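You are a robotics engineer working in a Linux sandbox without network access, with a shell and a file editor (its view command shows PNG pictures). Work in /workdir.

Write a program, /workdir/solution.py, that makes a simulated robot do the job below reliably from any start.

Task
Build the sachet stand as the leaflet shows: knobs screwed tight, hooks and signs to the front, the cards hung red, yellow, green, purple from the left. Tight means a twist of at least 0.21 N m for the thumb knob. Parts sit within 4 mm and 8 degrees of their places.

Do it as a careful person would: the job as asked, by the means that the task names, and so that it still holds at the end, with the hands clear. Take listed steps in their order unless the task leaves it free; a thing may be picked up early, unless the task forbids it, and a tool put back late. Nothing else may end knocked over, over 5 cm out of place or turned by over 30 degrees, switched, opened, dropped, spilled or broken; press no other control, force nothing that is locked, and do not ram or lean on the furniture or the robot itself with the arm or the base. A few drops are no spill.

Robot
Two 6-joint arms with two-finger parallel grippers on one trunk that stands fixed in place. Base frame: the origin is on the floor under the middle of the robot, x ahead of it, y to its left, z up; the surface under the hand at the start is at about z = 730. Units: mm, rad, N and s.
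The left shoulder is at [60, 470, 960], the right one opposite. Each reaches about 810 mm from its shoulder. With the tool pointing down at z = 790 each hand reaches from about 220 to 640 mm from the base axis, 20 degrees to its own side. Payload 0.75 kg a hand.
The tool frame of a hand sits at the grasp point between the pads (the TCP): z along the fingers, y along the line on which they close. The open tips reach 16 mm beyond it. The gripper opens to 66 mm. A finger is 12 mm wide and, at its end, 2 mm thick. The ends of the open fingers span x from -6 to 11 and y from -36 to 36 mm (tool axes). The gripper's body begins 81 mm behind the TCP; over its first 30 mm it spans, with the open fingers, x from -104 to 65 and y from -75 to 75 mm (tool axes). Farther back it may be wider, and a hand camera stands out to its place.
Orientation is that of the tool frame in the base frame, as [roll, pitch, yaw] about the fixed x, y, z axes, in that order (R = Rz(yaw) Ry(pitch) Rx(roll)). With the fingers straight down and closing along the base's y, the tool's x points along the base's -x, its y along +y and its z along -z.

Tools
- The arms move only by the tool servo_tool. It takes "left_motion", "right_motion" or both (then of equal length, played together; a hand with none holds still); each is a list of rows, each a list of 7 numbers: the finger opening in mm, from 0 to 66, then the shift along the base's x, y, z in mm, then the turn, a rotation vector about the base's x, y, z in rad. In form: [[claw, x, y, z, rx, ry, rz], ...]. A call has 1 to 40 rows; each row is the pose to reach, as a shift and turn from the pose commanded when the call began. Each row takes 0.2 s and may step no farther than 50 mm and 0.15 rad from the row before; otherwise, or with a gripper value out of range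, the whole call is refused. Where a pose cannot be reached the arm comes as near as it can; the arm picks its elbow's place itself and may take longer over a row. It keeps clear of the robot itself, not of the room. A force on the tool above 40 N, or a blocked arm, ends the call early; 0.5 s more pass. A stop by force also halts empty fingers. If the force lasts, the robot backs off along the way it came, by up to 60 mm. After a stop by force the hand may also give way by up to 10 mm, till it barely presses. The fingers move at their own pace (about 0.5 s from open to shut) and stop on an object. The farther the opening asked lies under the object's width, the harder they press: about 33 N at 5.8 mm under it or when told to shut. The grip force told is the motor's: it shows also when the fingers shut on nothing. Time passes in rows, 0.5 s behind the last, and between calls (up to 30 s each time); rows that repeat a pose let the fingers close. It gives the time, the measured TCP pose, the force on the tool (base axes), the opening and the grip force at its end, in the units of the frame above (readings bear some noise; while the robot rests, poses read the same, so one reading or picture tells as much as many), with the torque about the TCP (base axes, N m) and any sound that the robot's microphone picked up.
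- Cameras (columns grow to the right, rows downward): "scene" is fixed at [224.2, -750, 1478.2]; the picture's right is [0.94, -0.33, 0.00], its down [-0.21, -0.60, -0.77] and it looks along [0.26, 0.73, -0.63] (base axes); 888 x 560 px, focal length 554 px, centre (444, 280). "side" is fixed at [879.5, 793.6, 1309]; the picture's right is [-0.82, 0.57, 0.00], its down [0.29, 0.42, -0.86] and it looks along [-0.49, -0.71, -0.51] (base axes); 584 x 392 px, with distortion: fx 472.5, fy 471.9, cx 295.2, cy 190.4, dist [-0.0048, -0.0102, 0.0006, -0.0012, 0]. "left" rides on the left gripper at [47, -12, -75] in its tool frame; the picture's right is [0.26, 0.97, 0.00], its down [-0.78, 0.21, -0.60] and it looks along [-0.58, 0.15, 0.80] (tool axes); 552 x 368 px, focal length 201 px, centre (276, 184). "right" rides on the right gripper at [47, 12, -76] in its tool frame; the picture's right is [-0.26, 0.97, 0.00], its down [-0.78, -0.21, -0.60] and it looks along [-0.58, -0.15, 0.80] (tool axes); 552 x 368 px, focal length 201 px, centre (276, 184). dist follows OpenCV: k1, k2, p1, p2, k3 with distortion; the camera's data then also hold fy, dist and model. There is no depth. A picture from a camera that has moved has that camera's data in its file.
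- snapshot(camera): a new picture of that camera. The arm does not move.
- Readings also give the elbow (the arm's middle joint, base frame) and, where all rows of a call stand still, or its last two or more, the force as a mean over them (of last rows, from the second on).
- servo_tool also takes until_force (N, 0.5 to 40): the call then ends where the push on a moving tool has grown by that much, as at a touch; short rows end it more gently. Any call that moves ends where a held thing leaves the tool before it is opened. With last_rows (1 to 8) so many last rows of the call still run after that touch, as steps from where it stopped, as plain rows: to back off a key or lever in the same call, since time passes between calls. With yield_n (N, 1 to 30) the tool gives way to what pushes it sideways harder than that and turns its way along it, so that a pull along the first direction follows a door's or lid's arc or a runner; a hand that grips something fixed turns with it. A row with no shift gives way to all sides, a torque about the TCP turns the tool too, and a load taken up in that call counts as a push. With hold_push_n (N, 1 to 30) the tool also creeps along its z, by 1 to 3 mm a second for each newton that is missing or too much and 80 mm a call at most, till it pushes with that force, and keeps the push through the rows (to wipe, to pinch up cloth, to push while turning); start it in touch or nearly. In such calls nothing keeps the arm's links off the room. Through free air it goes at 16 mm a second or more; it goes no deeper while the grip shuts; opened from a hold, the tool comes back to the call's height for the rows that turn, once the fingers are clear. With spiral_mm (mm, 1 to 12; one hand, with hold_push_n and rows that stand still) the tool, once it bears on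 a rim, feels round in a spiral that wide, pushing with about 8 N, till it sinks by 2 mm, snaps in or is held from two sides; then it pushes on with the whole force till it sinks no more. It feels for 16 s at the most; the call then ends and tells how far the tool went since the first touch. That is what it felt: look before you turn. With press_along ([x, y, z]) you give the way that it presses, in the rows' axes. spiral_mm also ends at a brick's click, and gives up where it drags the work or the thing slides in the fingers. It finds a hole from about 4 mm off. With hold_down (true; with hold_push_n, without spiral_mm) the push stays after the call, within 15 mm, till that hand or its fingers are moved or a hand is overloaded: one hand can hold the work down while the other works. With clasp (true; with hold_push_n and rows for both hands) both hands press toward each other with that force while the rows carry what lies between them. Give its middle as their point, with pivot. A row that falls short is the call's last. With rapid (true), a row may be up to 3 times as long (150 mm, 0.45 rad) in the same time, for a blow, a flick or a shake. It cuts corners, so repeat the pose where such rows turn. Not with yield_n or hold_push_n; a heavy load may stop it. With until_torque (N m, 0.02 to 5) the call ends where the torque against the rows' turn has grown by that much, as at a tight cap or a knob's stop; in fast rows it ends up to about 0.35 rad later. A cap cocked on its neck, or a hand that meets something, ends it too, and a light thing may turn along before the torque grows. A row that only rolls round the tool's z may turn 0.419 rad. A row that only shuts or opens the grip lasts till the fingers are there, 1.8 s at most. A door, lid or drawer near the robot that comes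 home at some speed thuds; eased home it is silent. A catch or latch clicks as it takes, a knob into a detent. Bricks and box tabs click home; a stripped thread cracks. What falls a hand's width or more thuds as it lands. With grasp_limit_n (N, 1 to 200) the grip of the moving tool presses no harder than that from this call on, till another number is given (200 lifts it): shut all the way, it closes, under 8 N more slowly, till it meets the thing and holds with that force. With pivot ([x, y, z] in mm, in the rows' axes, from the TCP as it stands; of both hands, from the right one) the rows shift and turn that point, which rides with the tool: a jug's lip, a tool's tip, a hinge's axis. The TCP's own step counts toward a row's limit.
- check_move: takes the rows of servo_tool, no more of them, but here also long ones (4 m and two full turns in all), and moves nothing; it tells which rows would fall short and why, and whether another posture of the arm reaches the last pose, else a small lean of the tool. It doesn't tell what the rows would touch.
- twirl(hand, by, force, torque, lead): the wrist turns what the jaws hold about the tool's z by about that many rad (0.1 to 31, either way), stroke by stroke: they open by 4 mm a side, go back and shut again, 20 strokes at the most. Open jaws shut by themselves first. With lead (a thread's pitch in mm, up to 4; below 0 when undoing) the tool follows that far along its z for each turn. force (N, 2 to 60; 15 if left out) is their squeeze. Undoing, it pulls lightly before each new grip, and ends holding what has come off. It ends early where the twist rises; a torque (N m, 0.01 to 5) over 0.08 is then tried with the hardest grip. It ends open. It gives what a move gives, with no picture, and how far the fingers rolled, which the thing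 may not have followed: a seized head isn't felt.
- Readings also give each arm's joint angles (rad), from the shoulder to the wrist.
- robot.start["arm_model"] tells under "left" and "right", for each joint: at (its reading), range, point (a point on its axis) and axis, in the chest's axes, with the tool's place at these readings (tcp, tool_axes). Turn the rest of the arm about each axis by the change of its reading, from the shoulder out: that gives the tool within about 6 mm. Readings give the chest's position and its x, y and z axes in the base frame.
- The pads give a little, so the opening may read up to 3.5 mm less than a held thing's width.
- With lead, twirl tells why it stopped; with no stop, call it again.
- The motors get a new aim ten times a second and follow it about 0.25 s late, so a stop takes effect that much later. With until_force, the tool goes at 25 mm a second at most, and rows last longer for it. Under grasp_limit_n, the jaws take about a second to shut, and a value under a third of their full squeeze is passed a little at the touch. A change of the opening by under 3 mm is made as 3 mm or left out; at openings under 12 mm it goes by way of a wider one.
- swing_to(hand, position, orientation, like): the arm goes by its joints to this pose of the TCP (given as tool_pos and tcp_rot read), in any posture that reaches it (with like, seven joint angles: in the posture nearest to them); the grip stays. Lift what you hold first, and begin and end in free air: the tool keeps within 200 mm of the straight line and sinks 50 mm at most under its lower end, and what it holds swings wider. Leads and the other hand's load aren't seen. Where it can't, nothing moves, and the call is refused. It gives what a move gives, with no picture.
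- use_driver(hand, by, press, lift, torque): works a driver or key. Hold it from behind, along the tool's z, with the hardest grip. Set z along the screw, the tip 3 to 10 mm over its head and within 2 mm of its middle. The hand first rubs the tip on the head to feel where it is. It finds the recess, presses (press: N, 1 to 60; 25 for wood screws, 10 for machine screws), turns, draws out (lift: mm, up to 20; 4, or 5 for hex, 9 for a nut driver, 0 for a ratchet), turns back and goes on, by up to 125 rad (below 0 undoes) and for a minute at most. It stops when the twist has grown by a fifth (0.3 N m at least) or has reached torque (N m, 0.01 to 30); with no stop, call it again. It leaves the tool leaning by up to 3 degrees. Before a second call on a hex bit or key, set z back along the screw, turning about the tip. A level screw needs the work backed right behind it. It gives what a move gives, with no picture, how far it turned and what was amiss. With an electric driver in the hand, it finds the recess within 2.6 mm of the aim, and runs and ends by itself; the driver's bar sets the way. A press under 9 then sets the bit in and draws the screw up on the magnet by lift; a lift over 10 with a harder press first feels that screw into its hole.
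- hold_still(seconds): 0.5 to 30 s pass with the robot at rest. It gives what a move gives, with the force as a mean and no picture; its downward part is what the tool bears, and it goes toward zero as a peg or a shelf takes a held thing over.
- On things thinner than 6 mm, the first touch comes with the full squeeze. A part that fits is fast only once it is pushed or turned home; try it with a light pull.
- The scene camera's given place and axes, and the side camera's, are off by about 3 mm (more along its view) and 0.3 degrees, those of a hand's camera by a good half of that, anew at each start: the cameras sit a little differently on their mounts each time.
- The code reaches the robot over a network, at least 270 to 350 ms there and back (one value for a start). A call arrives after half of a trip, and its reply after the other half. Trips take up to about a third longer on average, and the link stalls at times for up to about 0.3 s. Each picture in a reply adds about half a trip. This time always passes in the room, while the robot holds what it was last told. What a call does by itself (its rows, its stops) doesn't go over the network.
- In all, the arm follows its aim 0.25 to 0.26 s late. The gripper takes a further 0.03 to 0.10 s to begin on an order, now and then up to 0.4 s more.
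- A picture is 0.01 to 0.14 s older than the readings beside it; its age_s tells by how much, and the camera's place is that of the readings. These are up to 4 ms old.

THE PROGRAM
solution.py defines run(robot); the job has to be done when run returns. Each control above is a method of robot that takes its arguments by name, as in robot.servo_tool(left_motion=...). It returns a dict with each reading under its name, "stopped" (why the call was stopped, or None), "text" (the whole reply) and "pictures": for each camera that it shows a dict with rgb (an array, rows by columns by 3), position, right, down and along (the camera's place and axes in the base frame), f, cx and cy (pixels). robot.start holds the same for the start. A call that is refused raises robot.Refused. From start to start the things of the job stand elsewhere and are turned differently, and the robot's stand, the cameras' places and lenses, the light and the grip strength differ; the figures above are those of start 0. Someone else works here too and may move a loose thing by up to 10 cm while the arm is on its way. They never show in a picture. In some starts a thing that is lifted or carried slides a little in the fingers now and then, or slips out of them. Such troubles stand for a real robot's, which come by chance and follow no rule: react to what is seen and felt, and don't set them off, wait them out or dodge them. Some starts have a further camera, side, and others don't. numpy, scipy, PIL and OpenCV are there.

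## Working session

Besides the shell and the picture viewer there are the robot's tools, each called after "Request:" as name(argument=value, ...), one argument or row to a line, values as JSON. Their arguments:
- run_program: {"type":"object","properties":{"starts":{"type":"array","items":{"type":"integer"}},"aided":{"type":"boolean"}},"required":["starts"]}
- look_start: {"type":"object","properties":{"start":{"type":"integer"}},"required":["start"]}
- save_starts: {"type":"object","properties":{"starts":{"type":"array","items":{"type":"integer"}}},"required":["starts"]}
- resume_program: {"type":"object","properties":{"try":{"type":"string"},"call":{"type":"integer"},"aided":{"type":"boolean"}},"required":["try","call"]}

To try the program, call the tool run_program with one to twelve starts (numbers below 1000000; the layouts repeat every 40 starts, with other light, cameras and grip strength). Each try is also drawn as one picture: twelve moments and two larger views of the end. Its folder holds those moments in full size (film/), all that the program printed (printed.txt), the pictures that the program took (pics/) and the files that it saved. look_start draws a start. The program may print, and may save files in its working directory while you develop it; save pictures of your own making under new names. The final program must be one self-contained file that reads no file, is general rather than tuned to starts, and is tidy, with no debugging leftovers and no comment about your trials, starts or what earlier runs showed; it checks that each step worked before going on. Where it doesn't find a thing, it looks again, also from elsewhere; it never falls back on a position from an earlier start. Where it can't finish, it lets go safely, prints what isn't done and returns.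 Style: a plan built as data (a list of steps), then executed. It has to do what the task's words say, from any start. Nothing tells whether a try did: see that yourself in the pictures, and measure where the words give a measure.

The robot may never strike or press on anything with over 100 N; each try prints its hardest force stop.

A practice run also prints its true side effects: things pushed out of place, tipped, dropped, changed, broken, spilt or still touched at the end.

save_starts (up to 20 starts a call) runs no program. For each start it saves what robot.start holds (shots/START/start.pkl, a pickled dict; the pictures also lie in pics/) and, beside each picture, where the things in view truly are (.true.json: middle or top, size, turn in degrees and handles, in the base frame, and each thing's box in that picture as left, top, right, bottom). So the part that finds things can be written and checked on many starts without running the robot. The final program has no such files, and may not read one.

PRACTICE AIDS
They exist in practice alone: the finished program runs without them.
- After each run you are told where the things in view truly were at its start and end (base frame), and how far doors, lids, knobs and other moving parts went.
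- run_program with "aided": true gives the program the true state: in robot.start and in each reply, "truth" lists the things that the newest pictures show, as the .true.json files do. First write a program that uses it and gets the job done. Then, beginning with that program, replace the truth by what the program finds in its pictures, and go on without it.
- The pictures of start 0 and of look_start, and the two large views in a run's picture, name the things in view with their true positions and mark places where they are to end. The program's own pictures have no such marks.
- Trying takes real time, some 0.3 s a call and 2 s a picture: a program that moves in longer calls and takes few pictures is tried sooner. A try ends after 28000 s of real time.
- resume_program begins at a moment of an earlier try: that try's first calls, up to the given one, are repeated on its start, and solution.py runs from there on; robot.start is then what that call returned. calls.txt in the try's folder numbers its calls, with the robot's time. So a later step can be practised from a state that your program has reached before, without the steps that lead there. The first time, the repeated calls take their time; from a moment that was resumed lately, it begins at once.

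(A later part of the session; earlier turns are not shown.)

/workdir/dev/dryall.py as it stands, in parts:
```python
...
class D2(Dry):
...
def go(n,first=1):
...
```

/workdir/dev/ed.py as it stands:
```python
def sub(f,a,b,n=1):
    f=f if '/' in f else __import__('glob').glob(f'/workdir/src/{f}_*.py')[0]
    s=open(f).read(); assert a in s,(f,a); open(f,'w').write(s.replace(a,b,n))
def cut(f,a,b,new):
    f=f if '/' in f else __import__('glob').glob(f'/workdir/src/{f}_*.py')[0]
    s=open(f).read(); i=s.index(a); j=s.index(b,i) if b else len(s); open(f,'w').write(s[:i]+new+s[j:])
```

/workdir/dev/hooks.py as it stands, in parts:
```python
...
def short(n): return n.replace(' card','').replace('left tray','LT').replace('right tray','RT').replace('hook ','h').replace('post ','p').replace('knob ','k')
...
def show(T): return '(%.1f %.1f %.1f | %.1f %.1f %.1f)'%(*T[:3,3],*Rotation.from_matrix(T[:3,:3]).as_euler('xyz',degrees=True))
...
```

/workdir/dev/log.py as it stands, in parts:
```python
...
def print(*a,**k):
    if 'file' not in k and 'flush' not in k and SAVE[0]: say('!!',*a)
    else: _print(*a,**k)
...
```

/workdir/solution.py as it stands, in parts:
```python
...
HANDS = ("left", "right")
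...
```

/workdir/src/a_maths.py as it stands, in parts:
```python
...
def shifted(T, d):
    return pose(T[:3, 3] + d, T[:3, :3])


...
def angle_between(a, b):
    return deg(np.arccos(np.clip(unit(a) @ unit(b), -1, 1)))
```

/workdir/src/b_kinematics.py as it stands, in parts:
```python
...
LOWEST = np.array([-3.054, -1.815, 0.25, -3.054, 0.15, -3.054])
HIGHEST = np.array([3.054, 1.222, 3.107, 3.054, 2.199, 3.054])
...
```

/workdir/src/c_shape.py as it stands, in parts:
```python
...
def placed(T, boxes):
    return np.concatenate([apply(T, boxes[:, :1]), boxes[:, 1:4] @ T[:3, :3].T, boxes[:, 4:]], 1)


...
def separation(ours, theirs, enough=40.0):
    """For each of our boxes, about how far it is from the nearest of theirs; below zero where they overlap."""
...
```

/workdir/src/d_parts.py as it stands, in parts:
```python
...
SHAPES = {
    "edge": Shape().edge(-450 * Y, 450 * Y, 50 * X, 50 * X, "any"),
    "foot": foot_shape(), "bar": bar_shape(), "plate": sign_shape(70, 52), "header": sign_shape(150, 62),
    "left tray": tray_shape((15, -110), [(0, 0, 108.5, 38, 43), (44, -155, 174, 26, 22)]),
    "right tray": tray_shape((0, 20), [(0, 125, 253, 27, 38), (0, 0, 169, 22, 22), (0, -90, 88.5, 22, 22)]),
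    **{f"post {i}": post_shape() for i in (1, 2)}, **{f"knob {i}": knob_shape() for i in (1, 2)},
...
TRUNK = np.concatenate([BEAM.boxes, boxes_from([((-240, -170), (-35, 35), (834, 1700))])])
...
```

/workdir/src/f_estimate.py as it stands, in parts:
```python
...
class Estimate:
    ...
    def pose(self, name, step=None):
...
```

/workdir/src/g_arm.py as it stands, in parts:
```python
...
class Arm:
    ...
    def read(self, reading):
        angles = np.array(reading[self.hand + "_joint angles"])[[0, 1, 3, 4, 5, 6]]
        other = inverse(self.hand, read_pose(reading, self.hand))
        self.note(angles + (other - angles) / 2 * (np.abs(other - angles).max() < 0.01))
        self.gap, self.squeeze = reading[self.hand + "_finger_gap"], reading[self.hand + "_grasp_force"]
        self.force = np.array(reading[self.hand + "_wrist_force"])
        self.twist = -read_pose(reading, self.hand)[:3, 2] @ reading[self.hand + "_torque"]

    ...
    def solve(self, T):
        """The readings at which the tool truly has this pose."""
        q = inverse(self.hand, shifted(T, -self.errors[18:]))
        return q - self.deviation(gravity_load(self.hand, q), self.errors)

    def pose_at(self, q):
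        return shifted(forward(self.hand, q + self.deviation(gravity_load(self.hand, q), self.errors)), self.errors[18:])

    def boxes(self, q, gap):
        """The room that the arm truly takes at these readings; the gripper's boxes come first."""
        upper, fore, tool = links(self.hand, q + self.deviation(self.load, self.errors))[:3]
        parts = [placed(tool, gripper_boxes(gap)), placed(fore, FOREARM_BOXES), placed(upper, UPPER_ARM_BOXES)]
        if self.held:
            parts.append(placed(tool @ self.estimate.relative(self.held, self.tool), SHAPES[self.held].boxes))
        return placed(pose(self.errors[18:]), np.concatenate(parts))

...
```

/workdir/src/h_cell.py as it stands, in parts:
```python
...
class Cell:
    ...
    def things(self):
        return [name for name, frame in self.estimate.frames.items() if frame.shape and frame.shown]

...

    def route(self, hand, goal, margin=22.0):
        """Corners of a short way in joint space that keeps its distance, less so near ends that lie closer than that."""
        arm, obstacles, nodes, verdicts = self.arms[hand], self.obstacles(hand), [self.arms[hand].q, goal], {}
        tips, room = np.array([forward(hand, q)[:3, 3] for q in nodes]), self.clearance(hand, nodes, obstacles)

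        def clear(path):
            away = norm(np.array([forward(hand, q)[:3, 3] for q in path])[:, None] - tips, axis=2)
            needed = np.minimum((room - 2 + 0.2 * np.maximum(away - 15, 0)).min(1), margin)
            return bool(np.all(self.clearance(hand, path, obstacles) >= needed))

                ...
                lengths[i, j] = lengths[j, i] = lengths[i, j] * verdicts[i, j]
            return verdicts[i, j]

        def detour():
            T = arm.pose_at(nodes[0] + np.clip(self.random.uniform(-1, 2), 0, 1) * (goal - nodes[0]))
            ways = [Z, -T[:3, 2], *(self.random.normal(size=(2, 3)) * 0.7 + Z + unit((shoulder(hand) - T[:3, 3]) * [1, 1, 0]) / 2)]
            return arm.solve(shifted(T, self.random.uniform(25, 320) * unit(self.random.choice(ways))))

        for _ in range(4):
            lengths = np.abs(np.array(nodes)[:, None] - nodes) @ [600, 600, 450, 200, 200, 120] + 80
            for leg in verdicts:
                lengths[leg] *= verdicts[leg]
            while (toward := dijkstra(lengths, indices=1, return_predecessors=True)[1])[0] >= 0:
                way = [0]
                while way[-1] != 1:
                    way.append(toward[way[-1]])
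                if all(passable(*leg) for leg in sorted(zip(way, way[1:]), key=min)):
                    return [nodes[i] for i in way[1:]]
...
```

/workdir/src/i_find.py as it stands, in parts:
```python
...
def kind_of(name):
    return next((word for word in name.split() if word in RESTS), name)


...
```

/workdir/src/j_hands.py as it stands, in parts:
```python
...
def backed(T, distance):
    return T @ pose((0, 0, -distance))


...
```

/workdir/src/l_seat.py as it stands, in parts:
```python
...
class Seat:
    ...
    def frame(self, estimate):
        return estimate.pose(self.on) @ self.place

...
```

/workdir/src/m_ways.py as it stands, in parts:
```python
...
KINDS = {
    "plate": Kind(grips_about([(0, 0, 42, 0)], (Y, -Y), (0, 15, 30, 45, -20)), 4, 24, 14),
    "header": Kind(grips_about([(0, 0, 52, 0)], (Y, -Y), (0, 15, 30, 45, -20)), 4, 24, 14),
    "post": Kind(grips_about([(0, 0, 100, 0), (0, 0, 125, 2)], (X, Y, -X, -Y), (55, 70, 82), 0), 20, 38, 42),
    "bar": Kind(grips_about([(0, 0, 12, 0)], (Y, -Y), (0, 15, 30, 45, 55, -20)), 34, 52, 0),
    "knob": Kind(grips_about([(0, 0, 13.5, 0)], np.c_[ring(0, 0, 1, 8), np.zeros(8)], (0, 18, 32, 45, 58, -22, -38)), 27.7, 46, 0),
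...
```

```bash
cd /workdir; python3 - <<'E'
exec(open('/workdir/dev/ed.py').read())
sub('h','def route(self, hand, goal, margin=22.0):','def route(self, hand, goal):')
sub('h','needed = np.minimum((room - 2 + 0.2 * np.maximum(away - 15, 0)).min(1), margin)','needed = np.minimum((np.minimum(room - 2, 15) + 0.12 * np.maximum(away - 15, 0)).min(1), margin)')
sub('h','''            T = arm.pose_at(nodes[0] + np.clip(self.random.uniform(-1, 2), 0, 1) * (goal - nodes[0]))
''','''            q = nodes[0] + np.clip(self.random.uniform(-1, 2), 0, 1) * (goal - nodes[0])
            T = arm.pose_at(self.random.choice(nodes) if self.random.random() < 0.3 else q)
''')
sub('h','self.random.uniform(25, 320)','320 / 12 ** self.random.random()')
sub('h','''        for _ in range(4):
            lengths =''','''        for margin in (22, 22, 22, 16, 12):
            verdicts = {leg: verdict for leg, verdict in verdicts.items() if verdict or margin == 22}
            lengths =''')
E
(python3 dev/dryall.py -v $(seq 0 2 39) > /tmp/d0.txt 2>&1 &  python3 dev/dryall.py -v $(seq 1 2 39) > /tmp/d1.txt 2>&1; wait); sort -n /tmp/d0.txt /tmp/d1.txt | sed -E 's/\(([0-9])\)//g; s/ screwR| screwL//g'
```

```text
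0 29s foot(311,-6,-90) plaR0 p1L55 p2L55 barL15 k1L0(14) k1R45 k2L0 h3L0(18) h3R30 h2L30(13) h1L0 h4L15 redR20 yelR20 greR0 purR0 heaR15  
1 28s foot(342,-1,-91) plaR0 p1L55 p2L55 barL15 k2L45 k1L18 h2L42(18) h2R15 h1L42 h3L42 h4L0 redR40 yelR20 greR20 purR0 heaR30  
2 33s foot(322,-8,-90) plaR0 p1L55 p2L55 barL15 k2L0(14) k2R45 k1L18 h2L42(17) h2R0 h1L42 h3L42 h4L15 redR40 yelR20 greR0 purR0 heaR15  
3 28s foot(305,-41,-91) plaR0 p1L55 p2L55 barL15(12) k2L0(13) k2R32 k1L0 h4L0(17) h4R42 h3L0(17) h3R42 h2L30 h1L0 redR20 yelR0 greR0 purR0 heaR15  
4 11s foot(364,-191,-91) plaR0 p1L55(10) p1R55 p2L55 k2L32(18) k2R18 k1L38(21) h4R42(17) FAIL ['lay the cross bar on the posts: no hand can take the bar to its place', 'put a hook into hole 3: no hand can take the hook 1 to its place']
5 9s foot(318,-110,-89) plaR0 p1L55(10) p1R55 p2L55 k2L18(14) k2R18 k1L18 FAIL ['lay the cross bar on the posts: no hand can take the bar to its place', 'put a hook into hole 4: no hand can take the hook 1 to its place']
6 28s foot(357,25,-89) plaR0 p2L70 p1L55 barL15 k2L0(14) k2L45 k1L18 h1L42(19) h1R30 h2L42 h3L0 h4L15 redR40 yelR20 greR40 purR20 heaR30  
7 26s foot(365,23,-90) plaR0 p1L55 p2L55 barL15(12) k2L18(16) k2L45 k1L18 h1L42(19) h1R30 h2L42 h4L15 h3L0 redR40(11) yelR20(16) greR40(11) purR20(10) heaR30  
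8 17s foot(310,-53,-91) plaR0 p1L55 p2L55 barL15(15) k2L0(13) k2R32 k1L18 h3L0(16) h3R42 h1L0(16) h1R42 h2L30(12) FAIL ['put a hook into hole 1: no hand can take the hook 4 to its place']
9 5s  FAIL ['bring the foot within reach: the foot did not get within reach']
10 35s foot(311,-38,-91) plaR0 p1L55 p2L55 barL15 k2L0(14) k2R32 k1L18 h3L30(17) h3R15 h1L42(10) h2L42 h4L0 redR20 yelR0 greR0 purR0 heaR15  
11 33s foot(281,-31,-91) plaR0 p1L70 p2L55 barL15(14) k1L0(13) k1R32 k2L0 h3L0(19) h3R42 h1L0(17) h1L42 h2L0 h4L15(11) redR20 yelR0 greR0 purR0 heaR15  
12 36s foot(327,-37,-90) plaR0 p1L55 p2L55 barL30 k2L0(14) k2R45 k1L18 h3L30(18) h3R15 h2L42(13) h1L42 h4L0 redR20 yelR0 greR0 purR0 heaR15  
13 25s foot(315,-35,-86) plaR0 p1L55 p2L55 barL15 k2L0(14) k2R32 k1L18 h4L0(16) h4R42 h3L42(14) h2L42 h1L0 redR20 yelR0 greR0 purR0 heaR15  
14 32s foot(323,-15,-90) plaR0 p1L55 p2L55 k2L0(14) k2R45 k1L18 h1L42(17) h1R0 h2L42 h3L15 h4L0 redR20 yelR20 greR0 purR0 heaR15 FAIL ['lay the cross bar on the posts: no hand can take the bar to its place']
15 29s foot(301,-89,-89) plaR0 p1L55(10) p1R55 p2L55 barL30(13) k2L0(13) k2R32 k1L32 h2L15(17) h2R15 h3L15(17) h3R15 h1L30(14) h4L0(19) redR20 yelR0 greR0 purR0 heaR0  
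16 33s foot(356,-51,-89) plaR0 p2L70 p1L70 k2L0(14) k2R45 k1L18 h4L15(18) h4R42 h3L42(19) h3R15 h2L42 h1L42 redR20 yelR0 greR20 purR0 heaR15 FAIL ['lay the cross bar on the posts: no hand can take the bar to its place']
17 29s foot(310,-3,-91) plaR0 p1L55 p2L55 barL15(15) k1L0(14) k1R45 k2L0 h3L0(18) h3R30 h2L30(13) h1L0 h4L15 redR40 yelR20 greR20 purR0 heaR15  
18 30s foot(356,-46,-89) plaR0 p1L70 p2L55 barL20(31) k2L18(17) k2R45 k1L32 h1L42(19) h1R30 h2L42(19) h2R30 h3L42 h4L0 redR20 yelR20 greR0 purR0 heaR15 FAIL ['lay the cross bar on the posts: the left arm does not reach there']
19 24s foot(363,-31,-91) plaR0 p2L70 p1L70 barL15(25) k2L0(15) k2R45 k1L32 h3L42(19) h3R30 h2L42(14) h1L42 h4L42(13) redR40 yelR20 greR20 purR0 heaR30 FAIL ['lay the cross bar on the posts: the left arm does not reach there']
20 26s foot(320,31,-90) plaR0 p1L55 p2L55 barL0 k1L32 k2L0 h2L42(10) h3L42 h1L0 h4L0 redR40 yelR20 greR20 purR0 heaR30  
21 24s foot(332,-34,-90) plaR0 p1L55 p2L55 barL15(11) k2L0(14) k2R45 k1L18 h2L30(18) h2R30 h1L42(12) h3L30 h4L0 redR20 yelR20 greR0 purR0 heaR15  
22 24s foot(362,10,-92) plaR0 p2L70 p1L55(17) barL20(15) k1L45 k2L0 h3L42(19) h3R30 h4L42 h2L42 h1L0 redR40 yelR20 greR40 purR0 heaR30  
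23 23s foot(367,-41,-86) plaR0 p1L70 p2L70 barL20(29) k2L18(17) k2R45 k1L32 h2L42(19) h2R30 h3L42(19) h3R30 h1L42 h4L0 redR40 yelR20(11) greR40 purR0 heaR30 FAIL ['lay the cross bar on the posts: the left arm does not reach there']
24 21s foot(269,-105,-90) plaR0 p1L55(10) p1R55 p2L55 barL30(19) k2L0(12) k2R18 k1L18 h3L15(15) h3R0 h2L15(16) h2R0 h1L0(20) h1R0 h4L0 redR0 yelR0 greR0 purR0 heaR0  
25 25s foot(331,-6,-89) plaR0 p1L55 p2L55 barL15 k2L0(14) k2R45 k1L18 h2L42(18) h2R15 h3L42 h1L42 h4L0 redR40 yelR20 greR0 purR0 heaR30  
26 27s foot(263,40,-91) p1L70 p2L55 barL0 k1L32 k2L0 h3L0(17) h3L42 h2L0 h1L0 h4L0 redR40 yelR20 greR0 purR0 heaR30 FAIL ['put the price plate into its holder: no hand can take the plate to its place']
27 28s foot(377,-31,-89) plaR0 p1L70 p2L55 barL20(28) k2L0(15) k2R45 k1L32 h1L42(21) h1R42 h2L42(19) h2R30 h3L42 h4L42(11) redR40 yelR20 greR20 purR0 heaR30 FAIL ['lay the cross bar on the posts: the left arm does not reach there']
28 18s foot(356,-19,-89) plaR0 p1L70 p2L70 k2L0(16) k2R45 k1L18 h1L42(19) h1R30 h2L42(10) h3L42 h4L0 greR40(27) heaR30 FAIL ['lay the cross bar on the posts: no hand can take the bar to its place', 'hang the red card: no hand can take the red card to its place', 'hang the yellow card: no hand can take the yellow card to its place', 'hang the purple card: no hand can take the purple card to its place']
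29 20s foot(292,14,-90) plaR0 p1L55 p2L55 barL0 k1L38 k2L0 h4L0(16) h4R42 h3L0(15) h3L30 h1L0 h2L0 redR40 yelR20 greR0 purR0 heaR15  
30 30s foot(358,-5,-95) plaR0 p1L55 p2L55 barL30 k2L0(15) k2R58 k1L18 h1L42(18) h1R15 h2L42 h3L15 h4L0 redR40 yelR20 greR20 purR0 heaR30  
31 28s foot(369,-10,-90) plaR0 p1L55 p2L55 barL15(10) k2L0(15) k2L58 k1L32 h2L30(19) h2R42 h1L42 h3L30 h4L0 redR40 yelR20 greR40 purR0 heaR30  
32 1s  FAIL ['bring the foot within reach: there is no way to bring the foot within reach']
33 26s foot(336,40,-87) plaR0 p1L55 p2L55 barL15 k2L32 k1L0 h3L42(12) h2L42 h4L0 h1L0 redR40 yelR20 greR20 purR0 heaR30  
34 11s foot(362,-37,-91) plaR0 p2L70 p1L70(16) barL20(19) k2L0(14) k2R45 k1L18 h4L42(19) h4R30 h3L42(18) FAIL ['lay the cross bar on the posts: the left arm does not reach there', 'put a hook into hole 3: the left arm does not reach there']
35 27s foot(359,-50,-88) plaR0 p1L70 p2L55 barL30(19) k2L18(16) k2R45 k1L32(18) h3L15(18) h3R42 h2L15(18) h2R42 h1L42 h4L0 redR20 yelR0 greR20 purR0 heaR15  
36 25s foot(341,8,-88) plaR0 p1L55 p2L55 barL15(12) k2L0(14) k2L45 k1L0 h3L0(19) h3R42 h2L30(14) h1L0 h4L15 redR40 yelR20 greR20 purR0 heaR30  
37 16s foot(373,-13,-89) plaR0 p2L70 p1L70 barL15(18) k2L0(15) k2R45 k1L32 h3L42(20) h3R42 h2L42(10) h1L42 FAIL ['put a hook into hole 1: no hand can take the hook 4 to its place']
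38 23s foot(366,-80,-87) plaR0 p1L55(10) p1R55 p2L55 k2L18(16) k2R32 k1L32 h3L30(19) h3R30 h1L42(19) h1R30 h2L42(13) h4L42 redR20 yelR0(13) greR20 purR0 heaR15 FAIL ['lay the cross bar on the posts: no hand can take the bar to its place']
39 18s foot(300,96,-90) plaR15 p1L55 p2L55 barL0 k2L18 k1L0 h1L0(17) h1L42 h2L0 h3L0 h4L15 redR40(16) greR20 purR0 heaR30(10) FAIL ['hang the yellow card: no hand can take the yellow card to its place']
```

```bash
cd /workdir; cat > dev/why.py <<'E'
__name__='x'
exec(open('/workdir/dev/dryall.py').read())
def why(c,name,T,hand,grip,kind,ignore=()):
    arm=c.arms[hand]; tool=T@grip
    for tag,P in (('',tool),('b',backed(tool,50)),('u',shifted(tool,(kind.snug+20)*Z))):
        q=arm.solve(P); r=np.minimum(q-LOWEST,HIGHEST-q)
        if r.min()<0.04: return tag+'q%d'%(r.argmin()+1)
        B=arm.boxes(q,kind.opening); extra=np.zeros(len(B)); extra[:10]=np.tile([4,2,0,0,0],2)
        obs={n:placed(c.pose(n),SHAPES[n].boxes) for n in c.things() if n!=name and n not in ignore}; obs['trunk']=TRUNK; obs['fix']=c.fixed
        d={n:separation(B,o)+extra for n,o in obs.items()}; n=min(d,key=lambda n:d[n].min())
        if d[n].min()<3: return tag+':%s%d'%(short(n)[:4],d[n].argmin())
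    return 'ok'
_p=D2.pick_up
def p(s,names,goals,relays):
    try: _p(s,names,goals,relays)
    except Trouble as e:
        name=s.errand.name if s.errand else names[0]; kind=KINDS[kind_of(name)]
        print('  ',name,show(s.pose(name)),'->',show(goals[0].frame(s.estimate)),e)
        for hand in HANDS:
            row=[]
            for k,(cost,g) in enumerate(kind.grips[:24]):
                a,b=why(s,name,s.pose(name),hand,g,kind),why(s,name,goals[0].frame(s.estimate),hand,g,kind)
                if 'ok' in (a,b): row.append('%d/%+.0f %s>%s'%(k,angle_between(g[:3,2],-Z)*(-1 if g[2,0]<0 else 1),a,b))
            print('     ',hand,', '.join(row))
        raise
D2.pick_up=p
for n in [int(a) for a in sys.argv[1:] if a.isdigit()]: go(n)
E
python3 - <<'E'
exec(open('/workdir/dev/ed.py').read())
sub('m','(0, 15, 30, 45, 55, -20)), 34','(0, 12, 24, 34, -12, -24, -34)), 34')
E
(python3 dev/why.py 4 5 14 16 8 26 > /tmp/d0.txt 2>&1 &  python3 dev/why.py 28 38 19 23 34 37 > /tmp/d1.txt 2>&1; wait); cat /tmp/d0.txt /tmp/d1.txt | cut -c1-330
```

```text
   bar (637.0 270.0 734.0 | 0.0 0.0 -89.0) -> (393.7 -191.4 938.0 | 0.0 0.0 -91.4) no hand can take the bar to its place
      left 
      right 0/+0 q3>ok, 1/+12 q3>ok, 2/+24 q3>ok, 3/+34 q3>ok, 4/-12 q3>ok, 5/-24 q3>ok, 6/-34 q3>ok, 7/+0 q3>ok, 8/+12 q3>ok, 9/+24 q3>ok, 10/+34 q3>ok, 11/-12 q3>ok, 12/-24 q3>ok, 13/-34 q3>ok
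   hook 1 (428.5 198.3 752.0 | 3.0 0.0 -89.0) -> (385.9 -222.2 952.0 | 0.0 0.0 -91.4) no hand can take the hook 1 to its place
      left 0/+0 ok>q3, 1/+15 ok>q3, 2/+30 ok>q3, 3/+42 ok>q3, 4/-20 ok>q3, 5/+0 ok>q3, 6/+15 ok>q3, 7/+30 ok>q3, 8/+42 ok>q3, 9/-20 ok>q3
      right 0/+0 q3>ok, 1/+15 q3>ok, 2/+30 q3>ok, 3/+42 q3>ok, 4/-20 q3>ok, 5/+0 q3>ok, 6/+15 q3>ok, 7/+30 q3>ok, 9/-20 q3>ok
4 10s foot(364,-191,-91) FAIL ['lay the cross bar on the posts: no hand can take the bar to its place', 'put a hook into hole 3: no hand can take the hook 1 to its place']
   hook 1 (394.8 231.7 752.0 | 3.0 0.0 -97.0) -> (342.2 -202.6 952.0 | 0.0 0.0 -89.5) no hand can take the hook 1 to its place
      left 0/+0 ok>q3, 1/+15 ok>q3, 2/+30 ok>q3, 4/-20 ok>q3, 5/+0 ok>q3, 6/+15 ok>q3, 7/+30 ok>q3, 8/+42 ok>q3, 9/-20 ok>q3
      right 0/+0 q3>ok, 1/+15 q3>ok, 2/+30 q3>ok, 3/+42 q3>ok, 4/-20 q3>ok, 5/+0 q3>ok, 6/+15 q3>ok, 9/-20 q3>ok
5 8s foot(318,-110,-89) FAIL ['lay the cross bar on the posts: the left arm does not reach there', 'put a hook into hole 4: no hand can take the hook 1 to its place']
14 33s foot(323,-15,-90)  
   bar (647.0 399.0 735.0 | 0.0 0.0 -23.0) -> (386.3 -50.1 938.0 | 0.0 0.0 -88.7) no hand can take the bar to its place
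      left 5/-24 :LT0>ok, 6/-34 :LT0>ok, 9/+24 :LT5>ok, 10/+34 :LT5>ok
      right 0/+0 q3>ok, 1/+12 q3>ok, 2/+24 q3>ok, 3/+34 q3>ok, 7/+0 q3>ok, 11/-12 q3>ok, 12/-24 q3>ok, 13/-34 q3>ok
16 26s foot(356,-51,-89) FAIL ['lay the cross bar on the posts: no hand can take the bar to its place']
   hook 4 (378.9 153.8 752.0 | 3.0 0.0 -96.0) -> (334.7 39.6 952.0 | 0.0 0.0 -91.1) no hand can take the hook 4 to its place
      left 0/+0 :p210>ok, 1/+15 :p210>ok, 2/+30 :p210>ok, 3/+42 b:trun12>ok, 4/-20 ok>bq3, 5/+0 :p210>ok, 6/+15 ok>bq3, 7/+30 ok>:k17, 8/+42 ok>q3, 9/-20 :p210>ok
      right 2/+30 q3>ok, 3/+42 q3>ok, 9/-20 q3>ok
8 11s foot(310,-53,-91) FAIL ['lay the cross bar on the posts: the left arm does not reach there', 'put a hook into hole 1: no hand can take the hook 4 to its place']
   plate (296.7 -361.8 738.0 | 0.0 0.0 -76.0) -> (216.1 40.3 738.0 | 0.0 0.0 -90.5) no hand can take the plate to its place
      left 
      right 0/+0 ok>:trun3, 1/+15 ok>:trun3, 2/+30 ok>:trun4, 4/-20 ok>q2, 5/+0 ok>:trun8, 6/+15 ok>:trun8, 7/+30 ok>q2, 8/+45 ok>q3, 9/-20 ok>:trun8
26 22s foot(263,40,-91) FAIL ['put the price plate into its holder: no hand can take the plate to its place']
   bar (352.0 320.0 737.0 | 0.0 0.0 -89.0) -> (386.1 -18.6 938.0 | 0.0 0.0 -89.0) no hand can take the bar to its place
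      left 0/+0 ok>q3, 4/-12 :h17>ok, 5/-24 :h17>ok, 6/-34 :h17>ok, 7/+0 ok>q3, 8/+12 :h12>ok, 9/+24 :h12>ok, 10/+34 :h12>ok
      right 1/+12 q3>ok, 2/+24 q3>ok, 3/+34 q3>ok, 11/-12 q3>ok, 12/-24 q3>ok, 13/-34 q3>ok
   red card (633.2 -339.0 738.0 | 0.0 0.0 -83.0) -> (341.4 73.6 824.5 | 0.0 0.0 -89.0) no hand can take the red card to its place
      left 0/+0 q3>ok, 3/+0 q3>ok, 4/+20 q3>ok, 5/+40 q3>ok, 6/+0 q3>ok, 9/+0 q3>ok, 10/+20 q3>ok
      right 2/+40 ok>:h41, 7/+20 bq3>ok, 8/+40 bq3>ok
   yellow card (648.8 -466.1 738.0 | 0.0 0.0 -83.0) -> (342.6 11.6 824.5 | 0.0 0.0 -89.0) no hand can take the yellow card to its place
      left 0/+0 q3>ok, 3/+0 q3>ok, 4/+20 q3>ok, 5/+40 q3>ok, 10/+20 q3>ok
      right 1/+20 q3>ok, 7/+20 q3>ok, 8/+40 q3>ok, 11/+40 ok>q3
   purple card (641.0 -402.5 738.0 | 0.0 0.0 -83.0) -> (344.8 -112.4 824.5 | 0.0 0.0 -89.0) no hand can take the purple card to its place
      left 5/+40 q3>ok
      right 0/+0 bq3>ok, 1/+20 bq3>ok, 3/+0 bq3>ok, 4/+20 bq3>ok, 6/+0 bq3>ok, 7/+20 bq3>ok, 8/+40 q3>ok, 9/+0 bq3>ok, 10/+20 bq3>ok
28 19s foot(356,-19,-89) FAIL ['lay the cross bar on the posts: no hand can take the bar to its place', 'hang the red card: no hand can take the red card to its place', 'hang the yellow card: no hand can take the yellow card to its place', 'hang the purple card: no hand can take the purple card to its place']
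38 21s foot(366,-80,-87)  
   bar (482.0 404.0 742.0 | 0.0 0.0 -2.0) -> (393.2 -31.7 938.0 | 0.0 0.0 -91.1) no hand can take the bar to its place
      left 0/+0 ok>q3, 1/+12 ok>q3, 2/+24 ok>q3, 3/+34 ok>q3, 4/-12 ok>bq3, 5/-24 q5>ok, 6/-34 q5>ok, 8/+12 ok>bq3, 9/+24 q5>ok, 10/+34 bq5>ok
      right 0/+0 q3>ok, 1/+12 q3>ok, 2/+24 q3>ok, 3/+34 q3>ok, 7/+0 q3>ok, 11/-12 q3>ok, 12/-24 q3>ok, 13/-34 q3>ok
19 23s foot(363,-31,-91) FAIL ['lay the cross bar on the posts: no hand can take the bar to its place']
   bar (470.0 399.0 743.0 | 0.0 0.0 -16.0) -> (397.3 -38.9 938.0 | 0.0 0.0 -85.5) no hand can take the bar to its place
      left 0/+0 ok>q3, 1/+12 ok>q3, 2/+24 ok>q3, 3/+34 ok>q3, 4/-12 ok>q3, 5/-24 q5>ok, 6/-34 bq5>ok, 8/+12 ok>bq3, 9/+24 q5>ok, 10/+34 bq5>ok
      right 0/+0 q3>ok, 1/+12 q3>ok, 2/+24 q3>ok, 3/+34 q3>ok, 7/+0 q3>ok, 11/-12 q3>ok, 12/-24 q3>ok, 13/-34 q3>ok
23 23s foot(367,-41,-86) FAIL ['lay the cross bar on the posts: no hand can take the bar to its place']
34 9s foot(362,-37,-91) FAIL ['put a hook into hole 3: the left arm does not reach there']
   hook 4 (442.9 195.8 752.0 | 3.0 0.0 -96.0) -> (395.2 80.6 952.0 | 0.0 0.0 -89.3) no hand can take the hook 4 to its place
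      left 0/+0 :p110>ok, 1/+15 :p110>ok, 2/+30 :p110>ok, 3/+42 :p110>ok, 4/-20 ok>bq3, 5/+0 :p110>ok, 6/+15 ok>bq3, 7/+30 ok>q3, 9/-20 :p110>ok
      right 
37 10s foot(373,-13,-89) FAIL ['lay the cross bar on the posts: the left arm does not reach there', 'put a hook into hole 1: no hand can take the hook 4 to its place']
```

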